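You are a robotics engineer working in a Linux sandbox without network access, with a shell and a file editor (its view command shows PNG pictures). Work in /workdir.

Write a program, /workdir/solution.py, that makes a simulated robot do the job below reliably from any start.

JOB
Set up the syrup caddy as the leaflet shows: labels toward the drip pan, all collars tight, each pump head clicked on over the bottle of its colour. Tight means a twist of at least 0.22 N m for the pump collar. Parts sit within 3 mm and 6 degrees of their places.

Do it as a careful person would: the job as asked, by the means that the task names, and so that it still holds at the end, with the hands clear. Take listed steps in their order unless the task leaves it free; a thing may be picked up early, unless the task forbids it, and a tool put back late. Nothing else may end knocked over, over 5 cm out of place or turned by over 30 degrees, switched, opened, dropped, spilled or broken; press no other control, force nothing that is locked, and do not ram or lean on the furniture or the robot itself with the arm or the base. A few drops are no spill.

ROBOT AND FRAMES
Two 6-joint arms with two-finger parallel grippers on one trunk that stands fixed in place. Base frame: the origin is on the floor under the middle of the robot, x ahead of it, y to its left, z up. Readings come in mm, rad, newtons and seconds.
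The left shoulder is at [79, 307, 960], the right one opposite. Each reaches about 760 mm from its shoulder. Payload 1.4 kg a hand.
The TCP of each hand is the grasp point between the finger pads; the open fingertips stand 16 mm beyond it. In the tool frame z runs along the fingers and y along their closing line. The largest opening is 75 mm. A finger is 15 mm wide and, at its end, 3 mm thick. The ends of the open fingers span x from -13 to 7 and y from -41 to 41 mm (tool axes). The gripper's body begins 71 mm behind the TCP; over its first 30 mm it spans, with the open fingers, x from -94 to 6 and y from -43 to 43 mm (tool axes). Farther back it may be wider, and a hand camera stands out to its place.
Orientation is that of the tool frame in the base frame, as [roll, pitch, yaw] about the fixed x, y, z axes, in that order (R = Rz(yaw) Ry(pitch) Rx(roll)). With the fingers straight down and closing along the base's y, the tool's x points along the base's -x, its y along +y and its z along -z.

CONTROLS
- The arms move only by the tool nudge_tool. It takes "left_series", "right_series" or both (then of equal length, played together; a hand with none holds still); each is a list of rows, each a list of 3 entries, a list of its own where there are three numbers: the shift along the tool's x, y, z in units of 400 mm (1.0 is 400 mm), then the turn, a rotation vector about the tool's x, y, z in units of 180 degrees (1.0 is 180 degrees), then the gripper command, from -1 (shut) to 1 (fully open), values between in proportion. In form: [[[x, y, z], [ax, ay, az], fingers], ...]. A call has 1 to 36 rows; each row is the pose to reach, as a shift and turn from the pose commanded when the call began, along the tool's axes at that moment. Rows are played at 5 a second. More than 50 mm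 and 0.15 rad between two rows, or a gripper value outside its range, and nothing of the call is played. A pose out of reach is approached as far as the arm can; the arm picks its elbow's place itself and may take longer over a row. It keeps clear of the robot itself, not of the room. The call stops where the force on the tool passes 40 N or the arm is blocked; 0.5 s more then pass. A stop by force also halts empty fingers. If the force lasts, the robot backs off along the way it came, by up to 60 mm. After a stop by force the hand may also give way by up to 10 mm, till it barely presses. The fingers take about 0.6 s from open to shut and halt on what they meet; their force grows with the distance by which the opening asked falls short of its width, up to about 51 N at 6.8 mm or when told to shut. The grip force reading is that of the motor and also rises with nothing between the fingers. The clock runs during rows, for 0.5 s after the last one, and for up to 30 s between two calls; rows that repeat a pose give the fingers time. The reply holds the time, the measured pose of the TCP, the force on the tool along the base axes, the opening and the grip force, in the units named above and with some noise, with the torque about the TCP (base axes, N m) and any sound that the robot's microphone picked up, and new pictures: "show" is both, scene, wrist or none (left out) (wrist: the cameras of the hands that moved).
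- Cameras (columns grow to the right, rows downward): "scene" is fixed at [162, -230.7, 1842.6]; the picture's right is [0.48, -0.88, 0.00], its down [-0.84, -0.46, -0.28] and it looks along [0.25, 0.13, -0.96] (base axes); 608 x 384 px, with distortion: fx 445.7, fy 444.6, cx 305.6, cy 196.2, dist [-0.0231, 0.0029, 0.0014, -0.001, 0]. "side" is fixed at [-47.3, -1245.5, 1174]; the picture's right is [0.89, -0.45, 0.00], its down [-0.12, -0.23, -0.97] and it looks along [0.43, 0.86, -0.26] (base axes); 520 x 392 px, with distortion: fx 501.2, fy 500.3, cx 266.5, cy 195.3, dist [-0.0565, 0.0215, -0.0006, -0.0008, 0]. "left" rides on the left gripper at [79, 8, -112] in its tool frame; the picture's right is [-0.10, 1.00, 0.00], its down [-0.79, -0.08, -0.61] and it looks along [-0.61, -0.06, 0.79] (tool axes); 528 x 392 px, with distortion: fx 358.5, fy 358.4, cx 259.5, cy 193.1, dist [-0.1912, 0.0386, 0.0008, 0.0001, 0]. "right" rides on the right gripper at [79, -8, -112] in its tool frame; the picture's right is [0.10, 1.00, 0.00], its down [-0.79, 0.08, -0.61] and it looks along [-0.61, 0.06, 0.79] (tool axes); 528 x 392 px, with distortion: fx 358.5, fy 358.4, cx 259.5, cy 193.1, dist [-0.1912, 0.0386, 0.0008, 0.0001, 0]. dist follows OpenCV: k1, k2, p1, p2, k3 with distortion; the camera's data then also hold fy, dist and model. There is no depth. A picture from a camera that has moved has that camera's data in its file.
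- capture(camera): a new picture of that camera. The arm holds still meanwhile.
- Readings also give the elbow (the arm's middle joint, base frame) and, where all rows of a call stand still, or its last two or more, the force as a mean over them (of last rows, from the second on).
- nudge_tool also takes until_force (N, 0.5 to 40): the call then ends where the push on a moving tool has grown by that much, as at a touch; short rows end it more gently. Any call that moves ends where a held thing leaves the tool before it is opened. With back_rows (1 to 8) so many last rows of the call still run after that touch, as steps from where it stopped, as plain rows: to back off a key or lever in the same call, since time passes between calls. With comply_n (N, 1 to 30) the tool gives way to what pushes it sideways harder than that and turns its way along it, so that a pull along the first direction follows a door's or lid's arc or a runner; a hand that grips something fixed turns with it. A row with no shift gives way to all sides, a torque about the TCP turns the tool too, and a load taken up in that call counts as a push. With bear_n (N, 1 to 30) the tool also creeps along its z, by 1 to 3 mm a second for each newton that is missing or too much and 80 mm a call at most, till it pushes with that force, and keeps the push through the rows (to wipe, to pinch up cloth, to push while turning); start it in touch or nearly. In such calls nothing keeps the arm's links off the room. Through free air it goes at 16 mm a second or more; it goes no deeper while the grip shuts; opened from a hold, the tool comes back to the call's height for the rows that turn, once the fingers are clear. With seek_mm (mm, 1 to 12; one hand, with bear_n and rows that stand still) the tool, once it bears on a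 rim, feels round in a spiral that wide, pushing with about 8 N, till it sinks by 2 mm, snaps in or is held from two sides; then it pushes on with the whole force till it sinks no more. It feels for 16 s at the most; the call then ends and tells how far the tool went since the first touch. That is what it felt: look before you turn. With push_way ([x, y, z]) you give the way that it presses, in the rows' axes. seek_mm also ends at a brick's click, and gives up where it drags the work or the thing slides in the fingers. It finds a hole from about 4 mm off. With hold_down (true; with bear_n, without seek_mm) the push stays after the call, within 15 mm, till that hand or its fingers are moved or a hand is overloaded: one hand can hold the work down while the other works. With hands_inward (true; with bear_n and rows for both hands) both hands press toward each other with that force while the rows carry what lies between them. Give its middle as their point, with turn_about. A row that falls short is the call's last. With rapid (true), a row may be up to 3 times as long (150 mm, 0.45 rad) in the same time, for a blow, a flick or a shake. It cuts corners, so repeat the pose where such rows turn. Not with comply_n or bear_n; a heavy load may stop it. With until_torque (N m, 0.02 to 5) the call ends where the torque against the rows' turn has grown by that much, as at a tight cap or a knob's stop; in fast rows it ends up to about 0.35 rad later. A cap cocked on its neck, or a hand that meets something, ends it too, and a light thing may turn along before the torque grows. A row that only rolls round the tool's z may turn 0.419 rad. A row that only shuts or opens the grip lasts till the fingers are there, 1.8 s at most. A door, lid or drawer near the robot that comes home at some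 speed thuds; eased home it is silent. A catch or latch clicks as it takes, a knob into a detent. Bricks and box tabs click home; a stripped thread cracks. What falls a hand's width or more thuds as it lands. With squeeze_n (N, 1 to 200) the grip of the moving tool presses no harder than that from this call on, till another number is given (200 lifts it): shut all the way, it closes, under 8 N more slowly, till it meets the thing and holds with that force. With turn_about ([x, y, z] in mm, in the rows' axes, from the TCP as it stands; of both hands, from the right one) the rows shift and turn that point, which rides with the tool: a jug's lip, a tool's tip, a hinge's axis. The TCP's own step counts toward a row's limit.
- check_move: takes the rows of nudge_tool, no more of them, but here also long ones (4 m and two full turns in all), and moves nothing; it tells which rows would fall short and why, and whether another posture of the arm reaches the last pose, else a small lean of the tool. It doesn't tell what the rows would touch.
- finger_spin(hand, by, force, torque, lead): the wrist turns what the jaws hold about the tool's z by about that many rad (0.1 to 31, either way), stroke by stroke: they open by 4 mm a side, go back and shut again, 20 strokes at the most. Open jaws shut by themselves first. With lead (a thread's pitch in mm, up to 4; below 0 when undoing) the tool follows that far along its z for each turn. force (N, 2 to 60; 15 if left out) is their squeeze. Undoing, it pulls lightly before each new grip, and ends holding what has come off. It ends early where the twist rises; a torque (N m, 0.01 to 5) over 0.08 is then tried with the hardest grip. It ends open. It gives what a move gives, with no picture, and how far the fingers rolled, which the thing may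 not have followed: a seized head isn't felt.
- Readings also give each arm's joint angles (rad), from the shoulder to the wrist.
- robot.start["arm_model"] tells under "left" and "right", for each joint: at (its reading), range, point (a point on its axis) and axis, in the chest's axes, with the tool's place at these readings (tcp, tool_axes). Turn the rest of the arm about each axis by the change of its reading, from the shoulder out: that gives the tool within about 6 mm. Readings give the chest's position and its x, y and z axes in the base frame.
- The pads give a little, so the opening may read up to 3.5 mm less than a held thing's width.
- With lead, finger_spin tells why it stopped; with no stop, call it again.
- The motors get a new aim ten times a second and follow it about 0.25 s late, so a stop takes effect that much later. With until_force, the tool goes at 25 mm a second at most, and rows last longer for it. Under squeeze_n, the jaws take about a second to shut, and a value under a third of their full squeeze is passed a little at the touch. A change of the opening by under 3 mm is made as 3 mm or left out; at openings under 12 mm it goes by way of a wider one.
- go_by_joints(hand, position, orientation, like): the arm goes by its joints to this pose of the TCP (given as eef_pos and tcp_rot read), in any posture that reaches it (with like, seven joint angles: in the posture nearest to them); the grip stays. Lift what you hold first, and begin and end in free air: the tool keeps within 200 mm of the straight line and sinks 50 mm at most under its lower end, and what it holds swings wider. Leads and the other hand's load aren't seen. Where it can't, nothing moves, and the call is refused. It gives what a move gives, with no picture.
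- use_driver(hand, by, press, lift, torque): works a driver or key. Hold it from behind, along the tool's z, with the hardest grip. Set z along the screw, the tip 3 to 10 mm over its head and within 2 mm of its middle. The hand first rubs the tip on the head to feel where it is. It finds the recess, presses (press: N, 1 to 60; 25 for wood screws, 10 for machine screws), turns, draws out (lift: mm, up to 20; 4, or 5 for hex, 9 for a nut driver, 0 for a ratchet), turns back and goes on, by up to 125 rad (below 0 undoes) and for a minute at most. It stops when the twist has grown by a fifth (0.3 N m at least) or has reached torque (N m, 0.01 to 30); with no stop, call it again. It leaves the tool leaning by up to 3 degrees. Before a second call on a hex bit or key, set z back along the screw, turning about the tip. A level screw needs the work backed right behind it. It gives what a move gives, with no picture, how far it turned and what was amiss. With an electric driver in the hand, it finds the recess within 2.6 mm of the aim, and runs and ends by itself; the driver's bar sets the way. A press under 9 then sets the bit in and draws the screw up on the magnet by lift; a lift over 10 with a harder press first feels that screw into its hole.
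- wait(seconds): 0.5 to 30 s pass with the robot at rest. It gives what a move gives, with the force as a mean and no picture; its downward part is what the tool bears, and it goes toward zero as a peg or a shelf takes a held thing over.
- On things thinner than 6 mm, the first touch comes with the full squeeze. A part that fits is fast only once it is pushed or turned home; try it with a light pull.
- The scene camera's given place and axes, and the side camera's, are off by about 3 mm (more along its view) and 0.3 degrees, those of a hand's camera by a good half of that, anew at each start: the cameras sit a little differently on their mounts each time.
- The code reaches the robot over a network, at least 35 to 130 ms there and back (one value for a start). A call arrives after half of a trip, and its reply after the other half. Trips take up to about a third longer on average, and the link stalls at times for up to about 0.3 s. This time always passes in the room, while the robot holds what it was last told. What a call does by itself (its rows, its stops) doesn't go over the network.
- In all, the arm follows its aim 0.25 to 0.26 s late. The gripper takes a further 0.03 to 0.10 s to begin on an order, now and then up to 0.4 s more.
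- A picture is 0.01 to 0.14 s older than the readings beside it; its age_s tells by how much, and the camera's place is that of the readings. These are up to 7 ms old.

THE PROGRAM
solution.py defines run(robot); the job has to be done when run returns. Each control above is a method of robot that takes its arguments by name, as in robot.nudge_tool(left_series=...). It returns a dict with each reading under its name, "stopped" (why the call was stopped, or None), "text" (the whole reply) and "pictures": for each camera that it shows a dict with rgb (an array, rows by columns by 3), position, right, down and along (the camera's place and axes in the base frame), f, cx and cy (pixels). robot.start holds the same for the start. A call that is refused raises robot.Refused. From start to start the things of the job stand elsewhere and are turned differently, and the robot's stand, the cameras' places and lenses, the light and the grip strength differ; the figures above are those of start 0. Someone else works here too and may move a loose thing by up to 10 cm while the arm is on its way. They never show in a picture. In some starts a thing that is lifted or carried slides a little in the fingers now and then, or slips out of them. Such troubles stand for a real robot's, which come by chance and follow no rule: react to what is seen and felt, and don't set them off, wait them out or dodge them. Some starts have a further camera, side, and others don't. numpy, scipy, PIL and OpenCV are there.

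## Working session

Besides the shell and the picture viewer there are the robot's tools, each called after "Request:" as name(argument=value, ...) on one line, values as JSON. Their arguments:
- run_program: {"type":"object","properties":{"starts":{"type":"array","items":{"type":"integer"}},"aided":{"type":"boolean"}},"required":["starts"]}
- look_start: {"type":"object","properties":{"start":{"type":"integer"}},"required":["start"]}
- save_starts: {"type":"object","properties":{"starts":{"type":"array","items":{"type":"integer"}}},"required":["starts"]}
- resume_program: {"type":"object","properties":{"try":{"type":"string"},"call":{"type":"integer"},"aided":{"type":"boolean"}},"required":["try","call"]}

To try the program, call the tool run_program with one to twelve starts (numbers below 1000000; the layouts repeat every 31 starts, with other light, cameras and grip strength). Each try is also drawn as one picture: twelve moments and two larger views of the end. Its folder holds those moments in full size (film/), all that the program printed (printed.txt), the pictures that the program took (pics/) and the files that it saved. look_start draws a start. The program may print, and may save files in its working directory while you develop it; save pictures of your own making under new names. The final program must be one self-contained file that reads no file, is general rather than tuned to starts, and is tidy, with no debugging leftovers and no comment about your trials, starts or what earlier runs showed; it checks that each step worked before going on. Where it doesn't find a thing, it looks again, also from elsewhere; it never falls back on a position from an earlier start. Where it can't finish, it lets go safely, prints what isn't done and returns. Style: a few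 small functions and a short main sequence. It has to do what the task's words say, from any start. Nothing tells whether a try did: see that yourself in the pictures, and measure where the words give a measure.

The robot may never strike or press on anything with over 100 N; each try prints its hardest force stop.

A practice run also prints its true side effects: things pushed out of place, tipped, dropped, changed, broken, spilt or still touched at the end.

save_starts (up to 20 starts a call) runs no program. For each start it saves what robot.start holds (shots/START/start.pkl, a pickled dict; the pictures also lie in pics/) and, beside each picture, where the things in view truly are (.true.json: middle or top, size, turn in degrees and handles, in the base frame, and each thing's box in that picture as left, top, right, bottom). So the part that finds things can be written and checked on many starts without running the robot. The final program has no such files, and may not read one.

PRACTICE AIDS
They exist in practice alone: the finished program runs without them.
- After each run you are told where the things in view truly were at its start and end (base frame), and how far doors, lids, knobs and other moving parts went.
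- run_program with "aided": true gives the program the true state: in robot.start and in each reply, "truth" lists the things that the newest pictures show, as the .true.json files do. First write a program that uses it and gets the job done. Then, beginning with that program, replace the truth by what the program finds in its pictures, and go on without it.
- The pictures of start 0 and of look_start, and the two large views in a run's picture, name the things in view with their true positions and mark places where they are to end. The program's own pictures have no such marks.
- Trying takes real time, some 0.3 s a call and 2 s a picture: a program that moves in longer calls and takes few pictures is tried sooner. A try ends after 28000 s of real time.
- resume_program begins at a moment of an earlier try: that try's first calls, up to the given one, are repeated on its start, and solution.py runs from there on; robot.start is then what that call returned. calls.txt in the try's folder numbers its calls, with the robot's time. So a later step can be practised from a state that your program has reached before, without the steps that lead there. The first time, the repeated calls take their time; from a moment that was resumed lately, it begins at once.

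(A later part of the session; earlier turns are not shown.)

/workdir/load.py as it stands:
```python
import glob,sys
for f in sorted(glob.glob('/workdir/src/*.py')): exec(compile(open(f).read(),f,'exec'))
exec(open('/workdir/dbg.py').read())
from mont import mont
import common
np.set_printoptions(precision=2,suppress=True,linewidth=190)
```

Request:
run_program(starts=[126,127,128,129,130,131], aided=true)

```text
start 126: the program crashed; ended at 1148 s after 598 calls; force stops 0; side effects: sy head0 is still touched; picture: runs/023_start126/film.png
truly, at the start (base frame, mm): syrup caddy middle [544.0, -139.0, 761.0], turned -87.0 degrees; yellow syrup bottle middle [586.0, 64.0, 803.0], turned -144.0 degrees; syrup pump middle [409.0, -343.0, 819.0], turned -105.0 degrees; red syrup bottle middle [541.0, 153.0, 803.0], turned -41.0 degrees; syrup pump middle [466.0, -359.0, 819.0], turned -105.0 degrees; blue syrup bottle middle [343.0, 218.0, 803.0], turned 108.0 degrees; syrup pump middle [524.0, -374.0, 819.0], turned -105.0 degrees; steel drip pan middle [375.0, -152.0, 749.0], turned -121.0 degrees; pump collar middle [482.0, 256.0, 748.0], turned 78.0 degrees; yellow pump head middle [522.0, 327.0, 752.0], turned -174.0 degrees; pump collar middle [433.0, 84.0, 748.0], turned 116.0 degrees; red pump head middle [611.0, 240.0, 752.0], turned -156.0 degrees; pump collar middle [427.0, 7.0, 748.0], turned 93.0 degrees; blue pump head middle [435.0, 172.0, 752.0], turned 80.0 degrees; white welcome box right lid wing middle [394.0, 462.0, 741.0], turned to 0.0 degrees (shut 90.0, open 0.0); white welcome box right back ear middle [385.0, 576.0, 741.0], turned to 0.0 degrees (shut 90.0, open 0.0)
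truly, at the end (base frame, mm): syrup caddy middle [423.0, -134.0, 761.0], turned -84.0 degrees; yellow syrup bottle middle [443.0, -53.0, 815.0], turned -84.0 degrees; syrup pump middle [443.0, -52.0, 845.0], turned -69.0 degrees; red syrup bottle middle [451.0, -131.0, 815.0], turned -86.0 degrees; syrup pump middle [451.0, -131.0, 845.0], turned -71.0 degrees; blue syrup bottle middle [459.0, -208.0, 815.0], turned -86.0 degrees; syrup pump middle [460.0, -208.0, 845.0], turned -87.0 degrees; steel drip pan middle [385.0, -137.0, 761.0], turned -84.0 degrees; pump collar middle [459.0, -208.0, 876.0], turned -9.0 degrees; yellow pump head middle [429.0, -56.0, 912.0], turned -75.0 degrees; pump collar middle [451.0, -131.0, 876.0], turned 79.0 degrees; red pump head middle [611.0, 240.0, 752.0], turned -156.0 degrees; pump collar middle [443.0, -53.0, 876.0], turned 68.0 degrees; blue pump head middle [435.0, 172.0, 752.0], turned 80.0 degrees; white welcome box right lid wing middle [394.0, 462.0, 741.0], turned to 0.0 degrees (shut 90.0, open 0.0); pump rack middle [466.0, -358.0, 796.0], turned -15.0 degrees
truly, parts that move: white welcome box right lid wing turns from 90 (shut) to 0 (open) degrees: 0 at the start, 0 to 0 on the way, 0 at the end; white welcome box right back ear turns from 90 (shut) to 0 (open) degrees: 0 at the start, 0 to 0 on the way, 0 at the end; white welcome box lid flap turns from 90 (shut) to 0 (open) degrees: 0 at the start, 0 to 0 on the way, 0 at the end; white welcome box lid turns from 90 (shut) to 0 (open) degrees: 0 at the start, 0 to 0 on the way, 0 at the end
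Trouble in the step 'put a pump into the yellow bottle': injected slip
Traceback (most recent call last):
  File "solution.py", line 2029, in run
    else: real_run(SPY[0])
          ~~~~~~~~^^^^^^^^
  File "solution.py", line 1908, in run
    while steps and attempt(cell, *steps[0]):
                    ~~~~~~~^^^^^^^^^^^^^^^^^
  File "solution.py", line 1973, in g
    r=f(*a,**k)
  File "solution.py", line 1885, in attempt
    step(cell, *args)
    ~~~~^^^^^^^^^^^^^
  File "solution.py", line 1826, in put_head
    refit(cell, head, T)
    ~~~~~^^^^^^^^^^^^^^^
  File "solution.py", line 1572, in refit
    hold.arm.follow(hold.arm.line([fitting.at(fitting.height())], 4))
                                              ~~~~~~~~~~~~~~^^
  File "solution.py", line 1974, in g
    if after: after(r,*a,**k)
              ~~~~~^^^^^^^^^^
  File "solution.py", line 2013, in <lambda>
    hook('height',None,lambda r,f:say('   h',rel()),Fitting)
                                             ~~~^^
  File "solution.py", line 1980, in rel
    f=FIT[0];return (untwist(inv(f.seat())@f.thing.pose())*[1,1,1,57.3,57.3,57.3]).round(1)
                                 ^^^^^^
AttributeError: 'NoneType' object has no attribute 'seat'

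start 127: the program crashed; ended at 1239 s after 638 calls; force stops 0; side effects: sy head1 is still touched; picture: runs/023_start127/film.png
truly, at the start (base frame, mm): syrup caddy middle [531.0, -16.0, 761.0], turned -75.0 degrees; yellow syrup bottle middle [343.0, 162.0, 803.0], turned -67.0 degrees; syrup pump middle [482.0, -229.0, 819.0], turned -90.0 degrees; red syrup bottle middle [523.0, 438.0, 803.0], turned -7.0 degrees; syrup pump middle [542.0, -229.0, 819.0], turned -90.0 degrees; blue syrup bottle middle [549.0, 260.0, 803.0], turned -67.0 degrees; syrup pump middle [602.0, -229.0, 819.0], turned -90.0 degrees; steel drip pan middle [386.0, -141.0, 749.0], turned -90.0 degrees; pump collar middle [351.0, 52.0, 748.0], turned 116.0 degrees; yellow pump head middle [342.0, 468.0, 752.0], turned -91.0 degrees; pump collar middle [547.0, 342.0, 748.0], turned 31.0 degrees; red pump head middle [343.0, 265.0, 752.0], turned -102.0 degrees; pump collar middle [413.0, 220.0, 748.0], turned 165.0 degrees; blue pump head middle [608.0, 442.0, 752.0], turned -26.0 degrees; pump rack middle [542.0, -229.0, 796.0], turned 0.0 degrees; white welcome box lid flap middle [495.0, 509.0, 741.0], turned to 0.0 degrees (shut 90.0, open 0.0)
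truly, at the end (base frame, mm): syrup caddy middle [427.0, -55.0, 761.0], turned -78.0 degrees; yellow syrup bottle middle [439.0, 26.0, 815.0], turned -78.0 degrees; syrup pump middle [439.0, 26.0, 845.0], turned -65.0 degrees; red syrup bottle middle [455.0, -48.0, 815.0], turned -78.0 degrees; syrup pump middle [454.0, -49.0, 845.0], turned -71.0 degrees; blue syrup bottle middle [470.0, -126.0, 815.0], turned -80.0 degrees; syrup pump middle [470.0, -125.0, 845.0], turned -64.0 degrees; steel drip pan middle [390.0, -64.0, 761.0], turned -78.0 degrees; pump collar middle [439.0, 26.0, 876.0], turned 26.0 degrees; yellow pump head middle [425.0, 23.0, 912.0], turned -78.0 degrees; pump collar middle [470.0, -126.0, 876.0], turned -62.0 degrees; red pump head middle [441.0, -54.0, 912.0], turned -69.0 degrees; pump collar middle [455.0, -48.0, 876.0], turned 55.0 degrees; blue pump head middle [608.0, 442.0, 752.0], turned -26.0 degrees; pump rack middle [539.0, -229.0, 796.0], turned 0.0 degrees; syrup caddy leaflet middle [754.0, -75.0, 873.0], turned -90.0 degrees
truly, parts that move: white welcome box lid flap turns from 90 (shut) to 0 (open) degrees: 0 at the start, 0 to 0 on the way, 0 at the end; white welcome box right lid wing turns from 90 (shut) to 0 (open) degrees: 0 at the start, 0 to 0 on the way, 0 at the end; white welcome box lid turns from 90 (shut) to 0 (open) degrees: 0 at the start, 0 to 0 on the way, 0 at the end
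Trouble in the step 'slide the caddy within reach': injected slip
Trouble in the step 'stand the red bottle in': injected slip
Traceback (most recent call last):
  File "solution.py", line 2029, in run
    else: real_run(SPY[0])
          ~~~~~~~~^^^^^^^^
  File "solution.py", line 1908, in run
    while steps and attempt(cell, *steps[0]):
                    ~~~~~~~^^^^^^^^^^^^^^^^^
  File "solution.py", line 1973, in g
    r=f(*a,**k)
  File "solution.py", line 1885, in attempt
    step(cell, *args)
    ~~~~^^^^^^^^^^^^^
  File "solution.py", line 1826, in put_head
    refit(cell, head, T)
    ~~~~~^^^^^^^^^^^^^^^
  File "solution.py", line 1572, in refit
    hold.arm.follow(hold.arm.line([fitting.at(fitting.height())], 4))
                                              ~~~~~~~~~~~~~~^^
  File "solution.py", line 1974, in g
    if after: after(r,*a,**k)
              ~~~~~^^^^^^^^^^
  File "solution.py", line 2013, in <lambda>
    hook('height',None,lambda r,f:say('   h',rel()),Fitting)
                                             ~~~^^
  File "solution.py", line 1980, in rel
    f=FIT[0];return (untwist(inv(f.seat())@f.thing.pose())*[1,1,1,57.3,57.3,57.3]).round(1)
                                 ^^^^^^
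AttributeError: 'NoneType' object has no attribute 'seat'

start 128: the program ran to its end; ended at 1240 s after 665 calls; force stops 0; side effects: none; picture: runs/023_start128/film.png
truly, at the start (base frame, mm): syrup caddy middle [499.0, -119.0, 761.0], turned -101.0 degrees; yellow syrup bottle middle [409.0, 219.0, 803.0], turned -174.0 degrees; syrup pump middle [363.0, -379.0, 819.0], turned -82.0 degrees; red syrup bottle middle [547.0, 164.0, 803.0], turned -4.0 degrees; syrup pump middle [422.0, -370.0, 819.0], turned -82.0 degrees; blue syrup bottle middle [550.0, 321.0, 803.0], turned 85.0 degrees; syrup pump middle [482.0, -361.0, 819.0], turned -82.0 degrees; steel drip pan middle [316.0, -208.0, 749.0], turned 50.0 degrees; pump collar middle [349.0, 309.0, 748.0], turned -3.0 degrees; yellow pump head middle [304.0, 114.0, 752.0], turned -48.0 degrees; pump collar middle [301.0, 198.0, 748.0], turned 67.0 degrees; red pump head middle [417.0, 60.0, 752.0], turned 5.0 degrees; pump collar middle [341.0, -73.0, 748.0], turned -38.0 degrees; blue pump head middle [437.0, 291.0, 752.0], turned 17.0 degrees; white welcome box right lid wing middle [344.0, 462.0, 741.0], turned to 0.0 degrees (shut 90.0, open 0.0); white welcome box right back ear middle [335.0, 576.0, 741.0], turned to 0.0 degrees (shut 90.0, open 0.0)
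truly, at the end (base frame, mm): syrup caddy middle [430.0, -171.0, 761.0], turned -98.0 degrees; yellow syrup bottle middle [470.0, -97.0, 815.0], turned -98.0 degrees; syrup pump middle [469.0, -97.0, 845.0], turned -41.0 degrees; red syrup bottle middle [458.0, -174.0, 815.0], turned -99.0 degrees; syrup pump middle [458.0, -174.0, 845.0], turned -55.0 degrees; blue syrup bottle middle [447.0, -252.0, 815.0], turned -98.0 degrees; syrup pump middle [447.0, -252.0, 845.0], turned -49.0 degrees; steel drip pan middle [393.0, -166.0, 761.0], turned 82.0 degrees; pump collar middle [447.0, -252.0, 876.0], turned -93.0 degrees; yellow pump head middle [455.0, -94.0, 912.0], turned -98.0 degrees; pump collar middle [458.0, -174.0, 876.0], turned 14.0 degrees; red pump head middle [443.0, -172.0, 912.0], turned -98.0 degrees; pump collar middle [470.0, -97.0, 876.0], turned -119.0 degrees; blue pump head middle [433.0, -250.0, 912.0], turned -98.0 degrees; white welcome box right lid wing middle [344.0, 462.0, 741.0], turned to 0.0 degrees (shut 90.0, open 0.0); white welcome box right back ear middle [335.0, 576.0, 741.0], turned to 0.0 degrees (shut 90.0, open 0.0)
truly, parts that move: white welcome box right lid wing turns from 90 (shut) to 0 (open) degrees: 0 at the start, 0 to 0 on the way, 0 at the end; white welcome box right back ear turns from 90 (shut) to 0 (open) degrees: 0 at the start, 0 to 0 on the way, 0 at the end; white welcome box lid flap turns from 90 (shut) to 0 (open) degrees: 0 at the start, 0 to 0 on the way, 0 at the end; white welcome box lid turns from 90 (shut) to 0 (open) degrees: 0 at the start, 0 to 0 on the way, 0 at the end; white welcome box left lid wing turns from 90 (shut) to 0 (open) degrees: 0 at the start, 0 to 0 on the way, 0 at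 the end
Trouble in the step 'put a pump into the blue bottle': injected slip
Trouble in the step 'put a collar on the blue bottle': injected slip
Trouble in the step 'click the yellow head on': injected slip
Trouble in the step 'click the blue head on': the blue head has moved

start 129: the program ran to its end; ended at 309 s after 170 calls; force stops 0; side effects: none; picture: runs/023_start129/film.png
truly, at the start (base frame, mm): syrup caddy middle [556.0, -90.0, 761.0], turned -100.0 degrees; yellow syrup bottle middle [591.0, 161.0, 803.0], turned -81.0 degrees; syrup pump middle [388.0, -291.0, 819.0], turned -100.0 degrees; red syrup bottle middle [590.0, 249.0, 803.0], turned 72.0 degrees; syrup pump middle [447.0, -301.0, 819.0], turned -100.0 degrees; blue syrup bottle middle [488.0, 216.0, 803.0], turned -104.0 degrees; syrup pump middle [506.0, -312.0, 819.0], turned -100.0 degrees; steel drip pan middle [367.0, -2.0, 749.0], turned 67.0 degrees; pump collar middle [484.0, 321.0, 748.0], turned -33.0 degrees; yellow pump head middle [381.0, 330.0, 752.0], turned 4.0 degrees; pump collar middle [391.0, 155.0, 748.0], turned 19.0 degrees; red pump head middle [482.0, 120.0, 752.0], turned 179.0 degrees; pump collar middle [387.0, -150.0, 748.0], turned 161.0 degrees; blue pump head middle [394.0, 246.0, 752.0], turned -69.0 degrees; pump rack middle [447.0, -301.0, 796.0], turned -10.0 degrees; white welcome box lid flap middle [495.0, 409.0, 741.0], turned to 0.0 degrees (shut 90.0, open 0.0)
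truly, at the end (base frame, mm): syrup caddy middle [403.0, -102.0, 761.0], turned -96.0 degrees; yellow syrup bottle middle [496.0, 148.0, 763.0], turned -78.0 degrees; syrup pump middle [388.0, -291.0, 819.0], turned -100.0 degrees; red syrup bottle middle [590.0, 249.0, 803.0], turned 72.0 degrees; syrup pump middle [447.0, -301.0, 819.0], turned -100.0 degrees; blue syrup bottle middle [488.0, 216.0, 803.0], turned -104.0 degrees; syrup pump middle [506.0, -312.0, 819.0], turned -100.0 degrees; steel drip pan middle [366.0, -99.0, 761.0], turned 84.0 degrees; pump collar middle [484.0, 321.0, 748.0], turned -33.0 degrees; yellow pump head middle [381.0, 330.0, 752.0], turned 4.0 degrees; pump collar middle [391.0, 155.0, 748.0], turned 19.0 degrees; red pump head middle [480.0, 67.0, 752.0], turned 161.0 degrees; pump collar middle [360.0, 64.0, 748.0], turned 176.0 degrees; blue pump head middle [394.0, 246.0, 752.0], turned -69.0 degrees; white welcome box right lid wing middle [394.0, 512.0, 741.0], turned to 0.0 degrees (shut 90.0, open 0.0); white welcome box right back ear middle [385.0, 626.0, 741.0], turned to 0.0 degrees (shut 90.0, open 0.0)
truly, parts that move: white welcome box lid flap turns from 90 (shut) to 0 (open) degrees: 0 at the start, 0 to 0 on the way, 0 at the end; white welcome box right lid wing turns from 90 (shut) to 0 (open) degrees: 0 at the start, 0 to 0 on the way, 0 at the end; white welcome box right back ear turns from 90 (shut) to 0 (open) degrees: 0 at the start, 0 to 0 on the way, 0 at the end
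Trouble in the step 'slide the caddy within reach': injected slip
Trouble in the step 'stand the yellow bottle in': injected slip
Trouble in the step 'stand the yellow bottle in': the yellow bottle does not show where it was
Trouble in the step 'stand the yellow bottle in': the yellow bottle does not show where it was
Trouble in the step 'stand the yellow bottle in': the yellow bottle does not show where it was
Trouble in the step 'stand the yellow bottle in': the yellow bottle does not show where it was
Not done: stand the yellow bottle in
Not done: stand the red bottle in
Not done: stand the blue bottle in
Not done: put a pump into the yellow bottle
Not done: put a pump into the red bottle
Not done: put a pump into the blue bottle
Not done: put a collar on the yellow bottle
Not done: put a collar on the red bottle
Not done: put a collar on the blue bottle
Not done: tighten the yellow bottle's collar
Not done: tighten the red bottle's collar
Not done: tighten the blue bottle's collar
Not done: click the yellow head on
Not done: click the red head on
Not done: click the blue head on

start 130: the program ran to its end; ended at 332 s after 172 calls; force stops 0; side effects: none; picture: runs/023_start130/film.png
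truly, at the start (base frame, mm): syrup caddy middle [514.0, -160.0, 761.0], turned -90.0 degrees; yellow syrup bottle middle [520.0, 53.0, 803.0], turned -72.0 degrees; syrup pump middle [377.0, -340.0, 819.0], turned -92.0 degrees; red syrup bottle middle [418.0, 216.0, 803.0], turned 56.0 degrees; syrup pump middle [437.0, -342.0, 819.0], turned -92.0 degrees; blue syrup bottle middle [320.0, 139.0, 803.0], turned 87.0 degrees; syrup pump middle [497.0, -345.0, 819.0], turned -92.0 degrees; steel drip pan middle [362.0, -113.0, 749.0], turned 66.0 degrees; pump collar middle [391.0, 293.0, 748.0], turned 0.0 degrees; yellow pump head middle [406.0, 72.0, 752.0], turned 25.0 degrees; pump collar middle [520.0, 179.0, 748.0], turned -177.0 degrees; red pump head middle [298.0, 53.0, 752.0], turned -73.0 degrees; pump collar middle [252.0, -110.0, 748.0], turned 123.0 degrees; blue pump head middle [322.0, 290.0, 752.0], turned 1.0 degrees; white welcome box right lid wing middle [344.0, 462.0, 741.0], turned to 0.0 degrees (shut 90.0, open 0.0); white welcome box right back ear middle [335.0, 576.0, 741.0], turned to 0.0 degrees (shut 90.0, open 0.0)
truly, at the end (base frame, mm): syrup caddy middle [430.0, -156.0, 761.0], turned -88.0 degrees; yellow syrup bottle middle [456.0, -77.0, 815.0], turned -88.0 degrees; syrup pump middle [377.0, -340.0, 819.0], turned -92.0 degrees; red syrup bottle middle [402.0, 14.0, 763.0], turned -71.0 degrees; syrup pump middle [437.0, -342.0, 819.0], turned -92.0 degrees; blue syrup bottle middle [320.0, 139.0, 803.0], turned 87.0 degrees; syrup pump middle [497.0, -345.0, 819.0], turned -92.0 degrees; steel drip pan middle [393.0, -157.0, 761.0], turned 93.0 degrees; pump collar middle [391.0, 293.0, 748.0], turned 0.0 degrees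; yellow pump head middle [406.0, 72.0, 752.0], turned 25.0 degrees; pump collar middle [520.0, 179.0, 748.0], turned -177.0 degrees; red pump head middle [298.0, 53.0, 752.0], turned -73.0 degrees; pump collar middle [252.0, -110.0, 748.0], turned 123.0 degrees; blue pump head middle [322.0, 290.0, 752.0], turned 1.0 degrees; white welcome box right lid wing middle [344.0, 462.0, 741.0], turned to 0.0 degrees (shut 90.0, open 0.0); white welcome box right back ear middle [335.0, 576.0, 741.0], turned to 0.0 degrees (shut 90.0, open 0.0)
truly, parts that move: white welcome box right lid wing turns from 90 (shut) to 0 (open) degrees: 0 at the start, 0 to 0 on the way, 0 at the end; white welcome box right back ear turns from 90 (shut) to 0 (open) degrees: 0 at the start, 0 to 0 on the way, 0 at the end; white welcome box lid flap turns from 90 (shut) to 0 (open) degrees: 0 at the start, 0 to 0 on the way, 0 at the end; white welcome box lid turns from 90 (shut) to 0 (open) degrees: 0 at the start, 0 to 0 on the way, 0 at the end
Trouble in the step 'stand the red bottle in': injected slip
Trouble in the step 'stand the red bottle in': the red bottle does not show where it was
Trouble in the step 'stand the red bottle in': the red bottle does not show where it was
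Trouble in the step 'stand the red bottle in': the red bottle does not show where it was
Trouble in the step 'stand the red bottle in': the red bottle does not show where it was
Not done: stand the red bottle in
Not done: stand the blue bottle in
Not done: put a pump into the yellow bottle
Not done: put a pump into the red bottle
Not done: put a pump into the blue bottle
Not done: put a collar on the yellow bottle
Not done: put a collar on the red bottle
Not done: put a collar on the blue bottle
Not done: tighten the yellow bottle's collar
Not done: tighten the red bottle's collar
Not done: tighten the blue bottle's collar
Not done: click the yellow head on
Not done: click the red head on
Not done: click the blue head on

start 131: the program ran to its end; ended at 471 s after 248 calls; force stops 0; side effects: none; picture: runs/023_start131/film.png
truly, at the start (base frame, mm): syrup caddy middle [545.0, -38.0, 761.0], turned -84.0 degrees; yellow syrup bottle middle [594.0, 185.0, 803.0], turned -123.0 degrees; syrup pump middle [420.0, -278.0, 819.0], turned -73.0 degrees; red syrup bottle middle [596.0, 280.0, 803.0], turned -117.0 degrees; syrup pump middle [478.0, -260.0, 819.0], turned -73.0 degrees; blue syrup bottle middle [391.0, 132.0, 803.0], turned 111.0 degrees; syrup pump middle [535.0, -243.0, 819.0], turned -73.0 degrees; steel drip pan middle [318.0, -17.0, 749.0], turned 95.0 degrees; pump collar middle [420.0, -39.0, 748.0], turned 90.0 degrees; yellow pump head middle [347.0, 214.0, 752.0], turned 123.0 degrees; pump collar middle [522.0, 139.0, 748.0], turned -80.0 degrees; red pump head middle [400.0, 339.0, 752.0], turned -146.0 degrees; pump collar middle [426.0, -98.0, 748.0], turned 84.0 degrees; blue pump head middle [426.0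, 238.0, 752.0], turned -60.0 degrees; white welcome box right lid wing middle [394.0, 512.0, 741.0], turned to 0.0 degrees (shut 90.0, open 0.0); pump rack middle [478.0, -260.0, 796.0], turned 17.0 degrees
truly, at the end (base frame, mm): syrup caddy middle [406.0, -46.0, 761.0], turned -88.0 degrees; yellow syrup bottle middle [532.0, 212.0, 763.0], turned -111.0 degrees; syrup pump middle [420.0, -278.0, 819.0], turned -73.0 degrees; red syrup bottle middle [596.0, 280.0, 803.0], turned -117.0 degrees; syrup pump middle [478.0, -260.0, 819.0], turned -73.0 degrees; blue syrup bottle middle [391.0, 132.0, 803.0], turned 111.0 degrees; syrup pump middle [535.0, -243.0, 819.0], turned -73.0 degrees; steel drip pan middle [368.0, -48.0, 761.0], turned 92.0 degrees; pump collar middle [337.0, 288.0, 748.0], turned 59.0 degrees; yellow pump head middle [347.0, 214.0, 752.0], turned 123.0 degrees; pump collar middle [522.0, 139.0, 748.0], turned -80.0 degrees; red pump head middle [400.0, 339.0, 752.0], turned -146.0 degrees; pump collar middle [334.0, -213.0, 748.0], turned 71.0 degrees; blue pump head middle [426.0, 238.0, 752.0], turned -60.0 degrees; white welcome box right lid wing middle [394.0, 512.0, 741.0], turned to 0.0 degrees (shut 90.0, open 0.0); white welcome box right back ear middle [385.0, 626.0, 741.0], turned to 0.0 degrees (shut 90.0, open 0.0)
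truly, parts that move: white welcome box right lid wing turns from 90 (shut) to 0 (open) degrees: 0 at the start, 0 to 0 on the way, 0 at the end; white welcome box right back ear turns from 90 (shut) to 0 (open) degrees: 0 at the start, 0 to 0 on the way, 0 at the end; white welcome box lid flap turns from 90 (shut) to 0 (open) degrees: 0 at the start, 0 to 0 on the way, 0 at the end
Trouble in the step 'stand the yellow bottle in': injected slip
Trouble in the step 'stand the yellow bottle in': the yellow bottle is nowhere to be seen
Trouble in the step 'stand the yellow bottle in': the yellow bottle is nowhere to be seen
Trouble in the step 'stand the yellow bottle in': the yellow bottle is nowhere to be seen
Trouble in the step 'stand the yellow bottle in': the yellow bottle does not show where it was
Not done: stand the yellow bottle in
Not done: stand the red bottle in
Not done: stand the blue bottle in
Not done: put a pump into the yellow bottle
Not done: put a pump into the red bottle
Not done: put a pump into the blue bottle
Not done: put a collar on the yellow bottle
Not done: put a collar on the red bottle
Not done: put a collar on the blue bottle
Not done: tighten the yellow bottle's collar
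Not done: tighten the red bottle's collar
Not done: tighten the blue bottle's collar
Not done: click the yellow head on
Not done: click the red head on
Not done: click the blue head on
```

```bash
cd /workdir; for s in 127 129 130 131; do echo "=== $s"; grep -n -B8 -A14 "FAULT drop .*bottle" runs/023_start$s/say.txt | cut -c1-220; done
```

```text
=== 127
97-[124 215s] == put_bottle 1 real 245 cpu 18
98-[127 221s]   look yellow bottle q=- true[439  26 815] z752 yaw-78 tilt0 e-t[-3.6  2.5  0.6] dyaw 0.3 | caddy None [-0.6  0.  -2.1  0.5]
99-[129 225s]   look yellow bottle q=- true[439  26 815] z752 yaw-78 tilt0 e-t[-3.7  2.6  0.6] dyaw 0.3 | caddy None [-0.6  0.  -2.1  0.5]
100-[129 225s] front 3 [ 0.   0.  -0.9  0.8] label yaw -7.89 red bottle q=0.68 true[523 438 803] z740 yaw-7 tilt0 e-t[-9.1  3.8  0.7] dyaw -0.9
101-[129 225s] pick red bottle left tilt 25 cost 1.22 to [452. -47. 752.]
102-[132 231s]   look red bottle q=0.77 true[523 438 803] z740 yaw-7 tilt0 e-t[-9.   3.6  0.8] dyaw -0.6 | caddy None [ 0.   0.  -1.5  0.8]
103-[134 233s]   look red bottle q=0.65 true[523 438 803] z740 yaw-7 tilt0 e-t[-9.   3.6  0.8] dyaw -0.5 | caddy None [ 0.   0.  -2.2  0.8]
104-[135 235s]   reached miss [1.2 0.6 0.9]
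105:[137 239s] FAULT drop red bottle
106-[140 245s] XX injected slip
107-[141 246s]    tw tip[523.2 444.2 917.7] lag[-3.9 -0.1 -4.6] F[1.6, 0.2, 0.7] M[-0.02, 0.0, 0.0] w0.0
108-[145 252s]   find red bottle [(1.22, 516, 439), (1.19, 516, 439)] was None None
109-[148 258s]   look red bottle q=0.73 true[525 436 803] z740 yaw-8 tilt0 e-t[-8.5  4.   0.6] dyaw 0.1 | caddy None [ 0.   0.  -0.8  0. ]
110-[150 262s]   look red bottle q=0.68 true[525 436 803] z740 yaw-8 tilt0 e-t[-9.1  4.1  0.6] dyaw 0.3 | caddy None [ 0.   0.  -0.8  0.8]
111-[150 262s] front 3 [ 0.   0.  -0.8  0.8] label yaw -7.73 red bottle q=0.68 true[525 436 803] z740 yaw-8 tilt0 e-t[-9.1  4.1  0.6] dyaw 0.3
112-[150 262s] pick red bottle left tilt 25 cost 1.22 to [452. -47. 752.]
113-[153 268s]   look red bottle q=0.76 true[525 436 803] z740 yaw-8 tilt0 e-t[-9.1  4.   0.6] dyaw 0.4 | caddy None [ 0.   0.  -1.5  0.8]
114-[155 270s]   look red bottle q=0.68 true[525 436 803] z740 yaw-8 tilt0 e-t[-9.   4.   0.6] dyaw 0.5 | caddy None [ 0.   0.  -2.1  0.8]
115-[157 273s]   reached miss [ 0.5 -0.5 -0.6]
116-[159 277s]   picked w 44.50
117-[162 286s]   look red bottle q=0.58 true[455 -49 854] z791 yaw-78 tilt0 e-t[-2.5  1.3 -0.3] dyaw 0.5 | caddy 0.70 rel [ 0.7 -0.2 38.4  0.3  0.2 -0.3] [ 0.   0.  -3.1  0.8]
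118-[165 290s]   lined [-0.1 -1.2 37.3 -0.2  0.1 -0.1]
119-[166 292s]    h [ 0.1 -0.5 23.7 -0.2 -0.1 -0. ]
=== 129
83-[100 166s]   look caddy q=0.89 true[ 403 -102  761] z740 yaw-96 tilt0 e-t[-0.3 -1.1 -0. ] dyaw -0.3 | caddy 0.89
84-[100 166s]   dragged, off [-10.2  -9.1] over 1.18
85-[100 166s] == put_bottle 0 real 187 cpu 16
86-[100 166s] front 3 [-0.8  0.   0.   1.6] label yaw -80.74 yellow bottle q=0.76 true[591 161 803] z740 yaw-81 tilt0 e-t[ 1.2 -2.1  0.5] dyaw 0.3
87-[100 166s] pick yellow bottle left tilt 30 cost 1.38 to [439. -29. 752.]
88-[104 175s]   look yellow bottle q=0.75 true[591 161 803] z740 yaw-81 tilt0 e-t[ 0.7 -1.5  0.5] dyaw -0.2 | caddy None [-0.8  0.   0.   2.4]
89-[106 177s]   look yellow bottle q=0.72 true[591 161 803] z740 yaw-81 tilt0 e-t[ 1.  -1.6  0.6] dyaw -0.5 | caddy None [-0.8  0.   0.   3.1]
90-[109 182s]   reached miss [ 0.1 -0.6 -0.4]
91:[111 185s] FAULT drop yellow bottle
92-[114 191s] XX injected slip
93-[115 192s]    tw tip[597.3 157.9 915.8] lag[-1.   1.1 -0.2] F[0.9, -0.6, -0.3] M[-0.01, -0.02, 0.0] w0.0
94-[119 199s]   find yellow bottle [(0.89, 535, 154), (0.52, 454, 140)] was None None
95-[122 204s]   find yellow bottle [(0.4, 473, 143), (0.39, 472, 143)] was [535.5 155.4] 0.12
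96-[122 204s]   look yellow bottle q=0.12 true[496 148 763] z740 yaw-78 tilt90 e-t[39.5  7.4 40.6] dyaw 3.8 | caddy None [0. 0. 0. 0.]
97-[124 206s]   find yellow bottle [(0.4, 470, 149), (0.39, 472, 143)] was [535.5 155.4] 0.16
98-[124 206s]   look yellow bottle q=0.16 true[496 148 763] z740 yaw-78 tilt90 e-t[39.5  7.4 40.6] dyaw 3.8 | caddy None [0. 0. 0. 0.]
99-[126 209s]   find yellow bottle [(0.36, 464, 148), (0.36, 471, 143)] was [535.5 155.4] 0.16
100-[126 209s]   look yellow bottle q=0.16 true[496 148 763] z740 yaw-78 tilt90 e-t[39.5  7.4 40.6] dyaw 3.8 | caddy None [0. 0. 0. 0.]
101-[126 209s] pick yellow bottle left tilt 20 cost 2.25 to [420.  85. 740.]
102-[129 217s]   find yellow bottle [(0.49, 529, 174), (0.49, 527, 174)] was [535.7 155.4] 0.06
103-[129 217s]   find red head [(1.51, 475, 52), (1.51, 475, 51)] was [482.6 104.7] -0.25
104-[129 217s]   look yellow bottle q=0.06 true[496 148 763] z740 yaw-78 tilt90 e-t[39.7  7.4 40.6] dyaw 3.8 | caddy 0.75 [0. 0. 0. 0.]
105-[129 217s] XX the yellow bottle does not show where it was
=== 130
89-[96 160s]   picked w 44.30
90-[98 165s]   look red bottle q=0.64 true[497  46 826] z763 yaw-59 tilt1 e-t[ 2.3 -1.4  2.1] dyaw -0.6 | caddy 0.65 [ 0.  -0.5 -1.4 -2.8]
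91-[100 169s]    f [-0.  -0.  -1.5]  tip[498.5  47.8 807.3] lag[ 2.4 -0.8 -9.8] F[1.7, 0.1, 4.2] M[0.13, 0.23, 0.04] w44.3
92-[104 173s]   look red bottle q=0.69 true[496  48 803] z740 yaw-60 tilt0 e-t[ 2.8 -1.7  0.6] dyaw 0.6 | caddy 0.67 [ 0.  -0.5 -1.4 -3.4]
93-[104 173s] pick red bottle right tilt 30 cost 1.36 to [ 457. -158.  752.]
94-[108 183s]   look red bottle q=0.70 true[496  48 803] z740 yaw-60 tilt0 e-t[ 2.7 -2.3  0.4] dyaw 0.2 | caddy None [ 0.7 -0.5 -1.4 -3.4]
95-[110 186s]   look red bottle q=0.70 true[496  48 803] z740 yaw-60 tilt0 e-t[ 2.7 -2.3  0.3] dyaw 0.1 | caddy None [ 1.4 -0.5 -1.4 -3.4]
96-[112 189s]   reached miss [-1.3 -0.  -0.5]
97:[114 193s] FAULT drop red bottle
98-[117 198s] XX injected slip
99-[118 199s]    tw tip[505.1  50.2 924.7] lag[-1.7 -1.  -3.4] F[0.9, 0.3, 0.8] M[0.03, 0.0, 0.01] w0.4
100-[122 207s]   find red bottle [(0.8, 436, 22), (0.8, 436, 22)] was None None
101-[125 213s]   find red bottle [(0.45, 372, 6), (0.45, 374, 7)] was [436.1  22.5] 0.15
102-[125 213s]   look red bottle q=0.15 true[402  14 763] z740 yaw-71 tilt90 e-t[34.1  8.5 40.6] dyaw -3.1 | caddy 0.75 [0. 0. 0. 0.]
103-[127 216s]   find red bottle [(0.42, 378, 8), (0.42, 375, 11)] was [436.1  22.5] 0.13
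104-[127 216s]   look red bottle q=0.13 true[402  14 763] z740 yaw-71 tilt90 e-t[34.1  8.5 40.6] dyaw -3.1 | caddy 0.80 [0. 0. 0. 0.]
105-[129 218s]   find red bottle [(0.43, 375, 10), (0.42, 358, 7)] was [436.   22.4] 0.15
106-[129 218s]   look red bottle q=0.15 true[402  14 763] z740 yaw-71 tilt90 e-t[34.   8.4 40.6] dyaw -3.2 | caddy 0.76 [0. 0. 0. 0.]
107-[129 218s] pick red bottle left tilt 25 cost 2.06 to [500.  45. 740.]
108-[133 232s]   find red bottle [(0.46, 429, 50), (0.45, 428, 51)] was [436.1  22.4] 0.19
109-[133 232s]   look red bottle q=0.19 true[402  14 763] z740 yaw-71 tilt90 e-t[34.1  8.4 40.6] dyaw -3.2 | caddy 0.75 [0. 0. 0. 0.]
110-[133 232s] XX the red bottle does not show where it was
111-[136 240s]   find red bottle [(0.8, 435, 22), (0.8, 435, 22)] was None None
=== 131
83-[98 173s]   dragged, off [-9.5  7.5] over 0.00
84-[98 173s] == put_bottle 0 real 200 cpu 18
85-[102 183s]   look caddy q=- true[406 -46 761] z740 yaw-88 tilt0 e-t[ 2.6 -1.8 -0.1] dyaw -0.0 | caddy None
86-[102 183s] front 2 [ 0.   0.   0.8 -1.8] label yaw -123.32 yellow bottle q=0.77 true[594 185 803] z740 yaw-123 tilt0 e-t[ 3.7 -2.1  0.7] dyaw -0.3
87-[102 183s] pick yellow bottle left tilt 30 cost 1.48 to [434.  31. 752.]
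88-[105 186s]   look yellow bottle q=0.73 true[594 185 803] z740 yaw-123 tilt0 e-t[ 3.6 -2.1  0.7] dyaw -0.4 | caddy None [ 0.   0.   1.5 -1.8]
89-[107 188s]   look yellow bottle q=0.71 true[594 185 803] z740 yaw-123 tilt0 e-t[ 3.6 -2.   0.7] dyaw -0.5 | caddy None [ 0.   0.   2.3 -1.8]
90-[108 190s]   reached miss [-0.  -1.  -1.1]
91:[110 194s] FAULT drop yellow bottle
92-[113 200s] XX injected slip
93-[114 201s]    tw tip[603.3 182.5 919.4] lag[-0.3  1.  -1.8] F[0.1, 0.0, -0.1] M[-0.03, -0.01, -0.03] w0.0
94-[118 208s]   find yellow bottle [(0.36, 563, 193)] was None None
95-[121 214s]   look yellow bottle LOST | caddy None [ 0.   0.   2.3 -1.8]
96-[121 214s]   find yellow bottle [(0.68, 551, 206), (0.66, 551, 208)] was None None
97-[123 218s]   look yellow bottle LOST | caddy 0.84 [ 0.   0.   2.3 -1.8]
98-[123 218s]   find yellow bottle [] was None None
99-[126 227s]   look yellow bottle LOST | caddy 0.87 [ 0.   0.   2.3 -1.8]
100-[126 227s]   find yellow bottle [] was None None
101-[128 230s]   look yellow bottle LOST | caddy 0.74 [ 0.   0.   2.3 -1.8]
102-[128 230s]   find yellow bottle [(0.47, 489, 99), (0.46, 490, 99)] was None None
103-[130 234s]   look yellow bottle LOST | caddy 0.86 [ 0.   0.   2.3 -1.8]
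104-[130 234s]   find yellow bottle [(0.32, 489, 120)] was None None
105-[132 237s]   look yellow bottle LOST | caddy 0.84 [ 0.   0.   2.3 -1.8]
```

View /workdir/runs/023_start130/film.png

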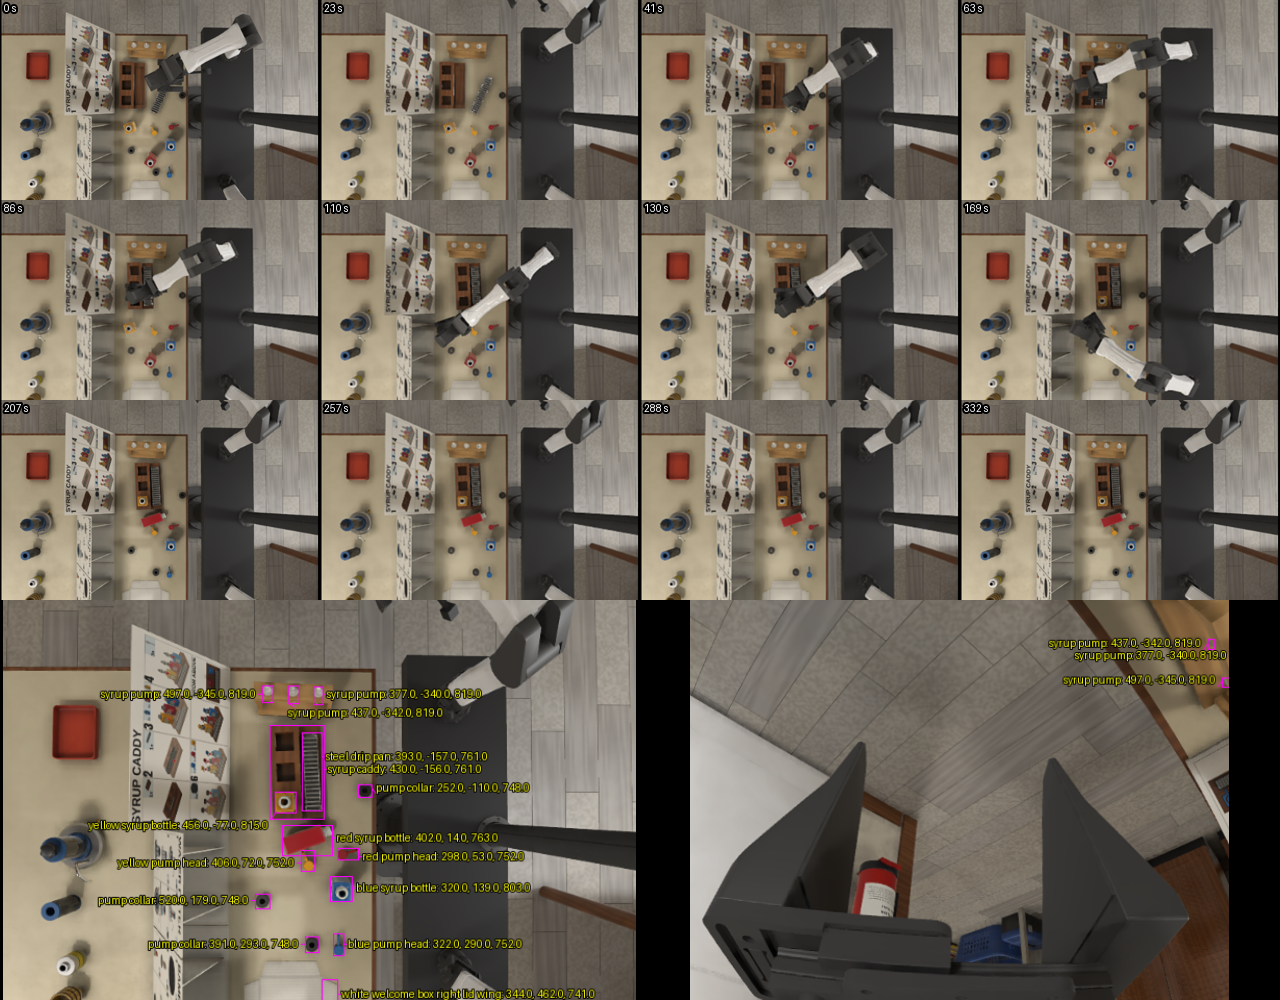

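```bash
cd /workdir && for d in runs/019_start* runs/021_start* runs/022_start*; do echo -n "$(basename $d): "; grep -E "\] pick |left the|has left" $d/say.txt | sed -E 's/.*\] pick ([a-z ]+) (left|right) tilt.*/\1/; s/.*(left the).*/SLIP/' | sed 's/yellow //;s/red //;s/blue //' | head -9 | tr '\n' ','; echo; done
```

```text
019_start0: pan,collar,bottle,bottle,bottle,bottle,bottle,pump,pump,
019_start1: pan,pan,bottle,bottle,bottle,pump,pump,pump,collar,
019_start10: pan,bottle,bottle,bottle,bottle,pump,pump,pump,collar,
019_start12: pan,head,bottle,bottle,bottle,bottle,bottle,pump,pump,
019_start13: pan,bottle,bottle,bottle,bottle,pump,pump,pump,collar,
019_start2: pan,collar,bottle,bottle,bottle,bottle,bottle,pump,pump,
019_start3: pan,collar,bottle,bottle,bottle,bottle,pump,pump,pump,
019_start4: pan,bottle,bottle,bottle,bottle,bottle,pump,pump,pump,
019_start5: pan,collar,bottle,bottle,bottle,bottle,bottle,bottle,bottle,
019_start6: pan,bottle,bottle,bottle,bottle,pump,pump,pump,collar,
019_start8: pan,bottle,bottle,bottle,pump,pump,pump,collar,collar,
019_start9: pan,bottle,bottle,bottle,bottle,bottle,pump,pump,pump,
021_start63: pan,SLIP,SLIP,pan,pan,pan,pan,pan,pan,
021_start69: pan,collar,collar,bottle,bottle,bottle,bottle,pump,pump,
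021_start73: pan,head,bottle,bottle,bottle,bottle,bottle,pump,pump,
021_start76: pan,collar,bottle,bottle,bottle,bottle,bottle,bottle,pump,
021_start77: pan,bottle,bottle,bottle,bottle,bottle,bottle,pump,pump,
021_start78: pan,bottle,bottle,bottle,bottle,pump,pump,pump,collar,
021_start79: pan,bottle,bottle,bottle,bottle,bottle,pump,pump,pump,
021_start82: pan,bottle,bottle,bottle,bottle,bottle,pump,pump,pump,
021_start83: pan,pan,bottle,bottle,bottle,bottle,pump,pump,pump,
021_start84: pan,head,bottle,bottle,bottle,pump,pump,pump,collar,
021_start88: pan,head,head,collar,collar,bottle,bottle,bottle,bottle,
021_start91: pan,bottle,pan,bottle,bottle,bottle,bottle,pump,pump,
022_start106: pan,bottle,bottle,bottle,bottle,pump,pump,pump,collar,
022_start111: pan,head,bottle,bottle,bottle,bottle,pump,pump,pump,
022_start112: pan,head,bottle,bottle,bottle,bottle,pump,pump,pump,
022_start116: pan,bottle,bottle,bottle,bottle,bottle,pump,pump,pump,
022_start117: pan,SLIP,SLIP,pan,bottle,bottle,bottle,bottle,bottle,
022_start118: pan,bottle,bottle,bottle,bottle,bottle,pump,pump,pump,
022_start120: pan,bottle,bottle,bottle,bottle,bottle,pump,pump,pump,
022_start121: pan,bottle,bottle,bottle,bottle,bottle,pump,pump,pump,
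022_start123: pan,bottle,bottle,bottle,bottle,bottle,pump,pump,pump,
022_start93: pan,pan,collar,bottle,bottle,bottle,bottle,bottle,pump,
022_start94: pan,pan,bottle,bottle,bottle,pump,pump,pump,collar,
022_start96: pan,collar,bottle,bottle,bottle,bottle,pump,pump,pump,
```

```bash
cd /workdir && cat fake.py f.sh t51.py show.py ed.py; grep -l "left the" runs/0*/say.txt
```

```text
"""offline logic test: kinematic robot, vision replaced by the belief itself"""
exec(open('/workdir/load.py').read())
import time,traceback
FRICTION*=1e-6;BACKLASH*=1e-6;STIFFNESS*=1e6
class Fake:
    class Refused(Exception): pass
    def __init__(s,n):
        s.start=common.load(n%31);s.st={k:v for k,v in s.start.items() if k.startswith(('left_','right_'))};s.t=0;s.pics=0;s.sq=200;s.strokes=0;s.log=[]
    def T(s,side): return pose(Rotation.from_euler('xyz',s.st[side+'_tcp_rot']).as_matrix(),s.st[side+'_eef_pos'])
    def set(s,side,T): s.st[side+'_tcp_rot']=Rotation.from_matrix(T[:3,:3]).as_euler('xyz');s.st[side+'_eef_pos']=T[:3,3]
    def go_by_joints(s,hand,position,orientation,like): s.st[hand+'_tcp_rot']=orientation;s.st[hand+'_eef_pos']=position;return dict(s.st,stopped=None)
    def nudge_tool(s,**k):
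        side='left' if 'left_series' in k else 'right';rows=k[side+'_series'];T=s.T(side);s.t+=.2*len(rows)+.7
        for r in rows:
            P=T@twist(np.r_[np.array(r[0])*400,np.array(r[1])*np.pi])
            if min((inverse(SIDES[side],P)-LOW).min(),(HIGH-inverse(SIDES[side],P)).min())<0: s.log.append('REACH');break
        s.set(side,P);g=rows[-1][2];s.sq=k.get('squeeze_n',s.sq)
        s.st[side+'_width']=(g+1)*37.5 if g>-1 else GRIP_WIDTH.get(s.aim.kind,30)-1.3
        s.st[side+'_moment']=[0,0,.5];stop=None
        if 'until_torque' in k:
            s.strokes+=abs(untwist(inv(T)@P)[5]) if len(rows)<20 else .125*len(rows)
            if s.strokes>19: s.strokes=0;stop='torque'
        return dict(s.st,stopped=stop,text='heard: snap' if 'bear_n' in k else '')
R=[None];rng=np.random.default_rng(0)
def look(c,arm):
    R[0].pics+=1;back=inv(arm.camera.pose())
    for t in c.things: t.agreement=.7
    for b in c.bottles:
        for k in range(4):
            T=back@b.pose()@quarter(k);p=carry(T,LABEL.mean(0))
            if facing(T)>.25 and abs(p[0]/p[2])<.7 and -.55<p[1]/p[2]<.25 and p[2]>0 and not any(t.shape.hides(carry(inv(t.pose())@b.pose()@quarter(k),LABEL),inv(back@t.pose())[:3,3]).mean()>.5 for t in c.things if t is not b): b.faces[k]+=facing(T)*(1 if k==b.true else -1)
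Cell.look=look
def survey(c):
    for a in c.arms: c.park(a)
    tr=common.truth(R[0].n%31);free=list(c.parts)
    for t in tr:
        k,col=kind_of(t)
        if k and k!='pump':
            p=next(p for p in free if (p.kind,p.colour)==(k,col));free.remove(p);T=tpose(t)
            if k=='bottle': p.true=rng.integers(4);T=T@quarter(-p.true)
            p.put(T,spread(1,.3,.002,.01))
    if c.rack.lost:
        ps=np.array([t['centre'] for t in tr if kind_of(t)[0]=='pump']);d=ps[ps[:,0].argmax()]-ps[ps[:,0].argmin()];c.rack.put(flat(*ps[:,:2].mean(0),TABLE,np.arctan2(d[1],d[0])),np.ones(6))
    pic=Picture(R[0].start["pictures"]["scene"],c.camera);balance(pic,[]);c.low[0]=front_edge(pic);c.high[0]=c.low[0]+380
    if R[0].n>30:
        g=np.random.default_rng(R[0].n)
        for a in c.arms: c.belief.x[a.zero]=g.normal(size=6)*[.012,.012,.012,.05,.04,.05];c.park(a)
        for t in g.permutation([t for t in c.things if t.parent is None and t is not c.rack])[:3]:
            for _ in range(50):
                a=g.uniform(0,7);T=shifted(t.pose(),g.uniform(40,100)*np.array([np.cos(a),np.sin(a),0]))@flat(yaw=g.normal()*.1)
                P=carry(T,t.shape.footprint)
                if c.room(P,[(u.shape,u.pose()) for u in c.things if u is not t])>20 and P[:,1].min()>c.rack.pose()[1,3]: t.guess=T;break
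    for a in c.arms:
        loose=np.array([t.pose()[:3,3] for t in c.things if t.parent is None and t is not c.rack])
        look_at(c,c.caddy.pose()[:3,3],380,[a]);look_at(c,loose[np.argsort(np.abs(loose[:,1]-300*a.s))[:4]].mean(0),320,[a])
    c.sides=c.rack.pose()[1,3]+np.array([10,TABLE_WIDTH])
def hook(name,before=None,after=None):
    f=globals()[name]
    def g(*a,**k):
        if before: before(*a,**k)
        r=f(*a,**k)
        if after: after(r,*a,**k)
        return r
    g.__name__=name;globals()[name]=g
L=lambda x:R[0].log.append(x)
hook('reach_for',lambda c,arm,t,*a:setattr(R[0],'aim',t))
hook('pick',lambda c,t,m:L('%s:%s%d'%(t.kind[:2],m.arm.side[0],round(np.degrees(tilt_of(GRASPS[t.kind][m.grip]))))+('(%d)'%m.cost if m.cost>6 else '')))
hook('set_down',lambda *a:L('v'))
hook('drag',lambda c,g:L('DRAG%s'%(g-c.caddy.pose())[:2,3].astype(int)),lambda r,c,g:L('over%d'%overreach(c,c.caddy.pose())))
hook('strokes',None,lambda r,*a:L('T%s%d/%d'%(r[0].side[0],np.degrees(r[1])+.5,np.degrees(r[2][0]-r[2][-1]))))
hook('viewpoints',lambda c,t,d,a:L('o') if d==260 else 0)
def chk(r,arm,goal,obst):
    balls=hand_balls(arm.opening)
    if arm.held: balls=np.vstack([balls,load_balls(arm.held,arm.held.local())])
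    path=[arm.pose()]
    for T in r: path+=between(path[-1],T,10,.05)
    g=clearance(obst,path,balls)
    if g.min()<min(g[0],g[-1],12)-3: L('GAP%d'%g.min())
hook('route',None,chk)
STEPS[0]=('find',survey)
print_=print
def print(*a,**k): L('!'+' '.join(map(str,a)) if a[0]!='Not done:' else '_')
if __name__=='__main__':
    for n in eval(sys.argv[1]):
        R[0]=Fake(n);R[0].n=n;t0=time.time()
        try: run(R[0])
        except Exception: L(traceback.format_exc())
        print_(n,'%ds %dp cpu%d'%(R[0].t,R[0].pics,time.time()-t0),*R[0].log,flush=True)
./both.sh fake.py "$1" "$2" | sed 's/ pu:r[23][05]//g; s/ co:[lr][123][05]//g; s/ he:r15//g; s/ he:l[123][05] v//g; s/ T[lr]1[05]\/\(1[6-9][0-9]\|2[0-9][0-9]\)//g; s/ bo:[lr][123][05]//g; s/ [ov]\b//g' | cut -c1-250
"""load a dumped cell and run the fake robot from there: t51.py RUN_START CALL [step index]"""
import sys;exec(open('/workdir/t47.py').read().rsplit("if __name__",1)[0])
import pickle
class Unpk(pickle.Unpickler):
    def persistent_load(s,k): return R[0] if k=='spy' else globals()[k]
def load_cell(d,call):
    n=int(d.split('start')[1]);R[0]=Fake(n);R[0].n=n
    c=C[0]=Unpk(open('runs/%s/o/%04d.cell'%(d,call),'rb')).load()
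    for a in c.arms: R[0].set(a.side,a.reading);a.command=a.reading;a.bias*=0;a.friction=FRICTION;a.play*=0
    for b in c.bottles: b.true=0
    c.sides=c.rack.pose()[1,3]+np.array([10,TABLE_WIDTH])
    return c
if __name__=='__main__':
    c=load_cell(sys.argv[1],int(sys.argv[2]));ims=[]
    Failed.__init__=_a
    def bad(c,t,m): pass
    def snap(c,t,m):
        if len(ims)<4: ims.append(plan(c,'%d %s %.1f'%(len(ims),t.name,m.cost),[near_place(c,[c.rack])]))
    hook('pick',snap)
    try:
        for st in STEPS[int(sys.argv[3]):]:
            if not attempt(c,*st): break
    except Stop: pass
    print_(*R[0].log)
    while len(ims)<4: ims.append(plan(C[0],'end'))
    cv2.imwrite('view/a.png',np.vstack([np.hstack(ims[i:i+2]) for i in range(0,len(ims),2)]))
"""show.py run_start n n n ... : overlays redrawn large (post belief)"""
exec(open('/workdir/t32.py').read().split("class C")[0])
def redraw(f,k=2,crop=None):
    d=pickle.load(open(f,'rb'));B,pic=picture_of(d);S=d['post']
    im=cv2.resize(np.ascontiguousarray(pic.data['rgb'][...,::-1]),None,fx=k,fy=k,interpolation=cv2.INTER_CUBIC)
    im=(255*(im/255.)**.8).astype(np.uint8)
    back=inv(S['cam']);al=[(SHAPES[t[0]],back@t[2]) for t in S['things']]
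    for i,t in enumerate(S['things']):
        uv=pic.trace(*al[i],al[:i]+al[i+1:],5)[0]
        for u,v in uv: cv2.circle(im,(int((u+.5)*k),int((v+.5)*k)),1,(0,255,0),-1)
        if len(uv) and t[4] is not None: cv2.putText(im,'%.2f'%t[4],tuple(int(a) for a in uv.mean(0)*k),0,.5,(0,255,255),1)
    cv2.putText(im,f[5:-4],(5,len(im)-8),0,.5,(255,255,255),1)
    return im[:int(320*k)] if S['side'] and 0 else im
if __name__=='__main__':
    ims=[];run_=None
    for a in sys.argv[1:]:
        if '_' in a: run_=a
        else: ims.append(cv2.resize(redraw('runs/%s/o/%04d.pkl'%(run_,int(a))),(880,653),interpolation=cv2.INTER_AREA))
    if len(ims)%2: ims.append(ims[0]*0)
    cv2.imwrite('view/a.png',np.vstack([np.hstack(ims[i:i+2]) for i in range(0,len(ims),2)]))
def sub(p,a,b):
    p='/workdir/'+p;s=open(p).read();assert s.count(a)==1,(p,a,s.count(a));open(p,'w').write(s.replace(a,b))
runs/021_start63/say.txt
runs/022_start117/say.txt
```

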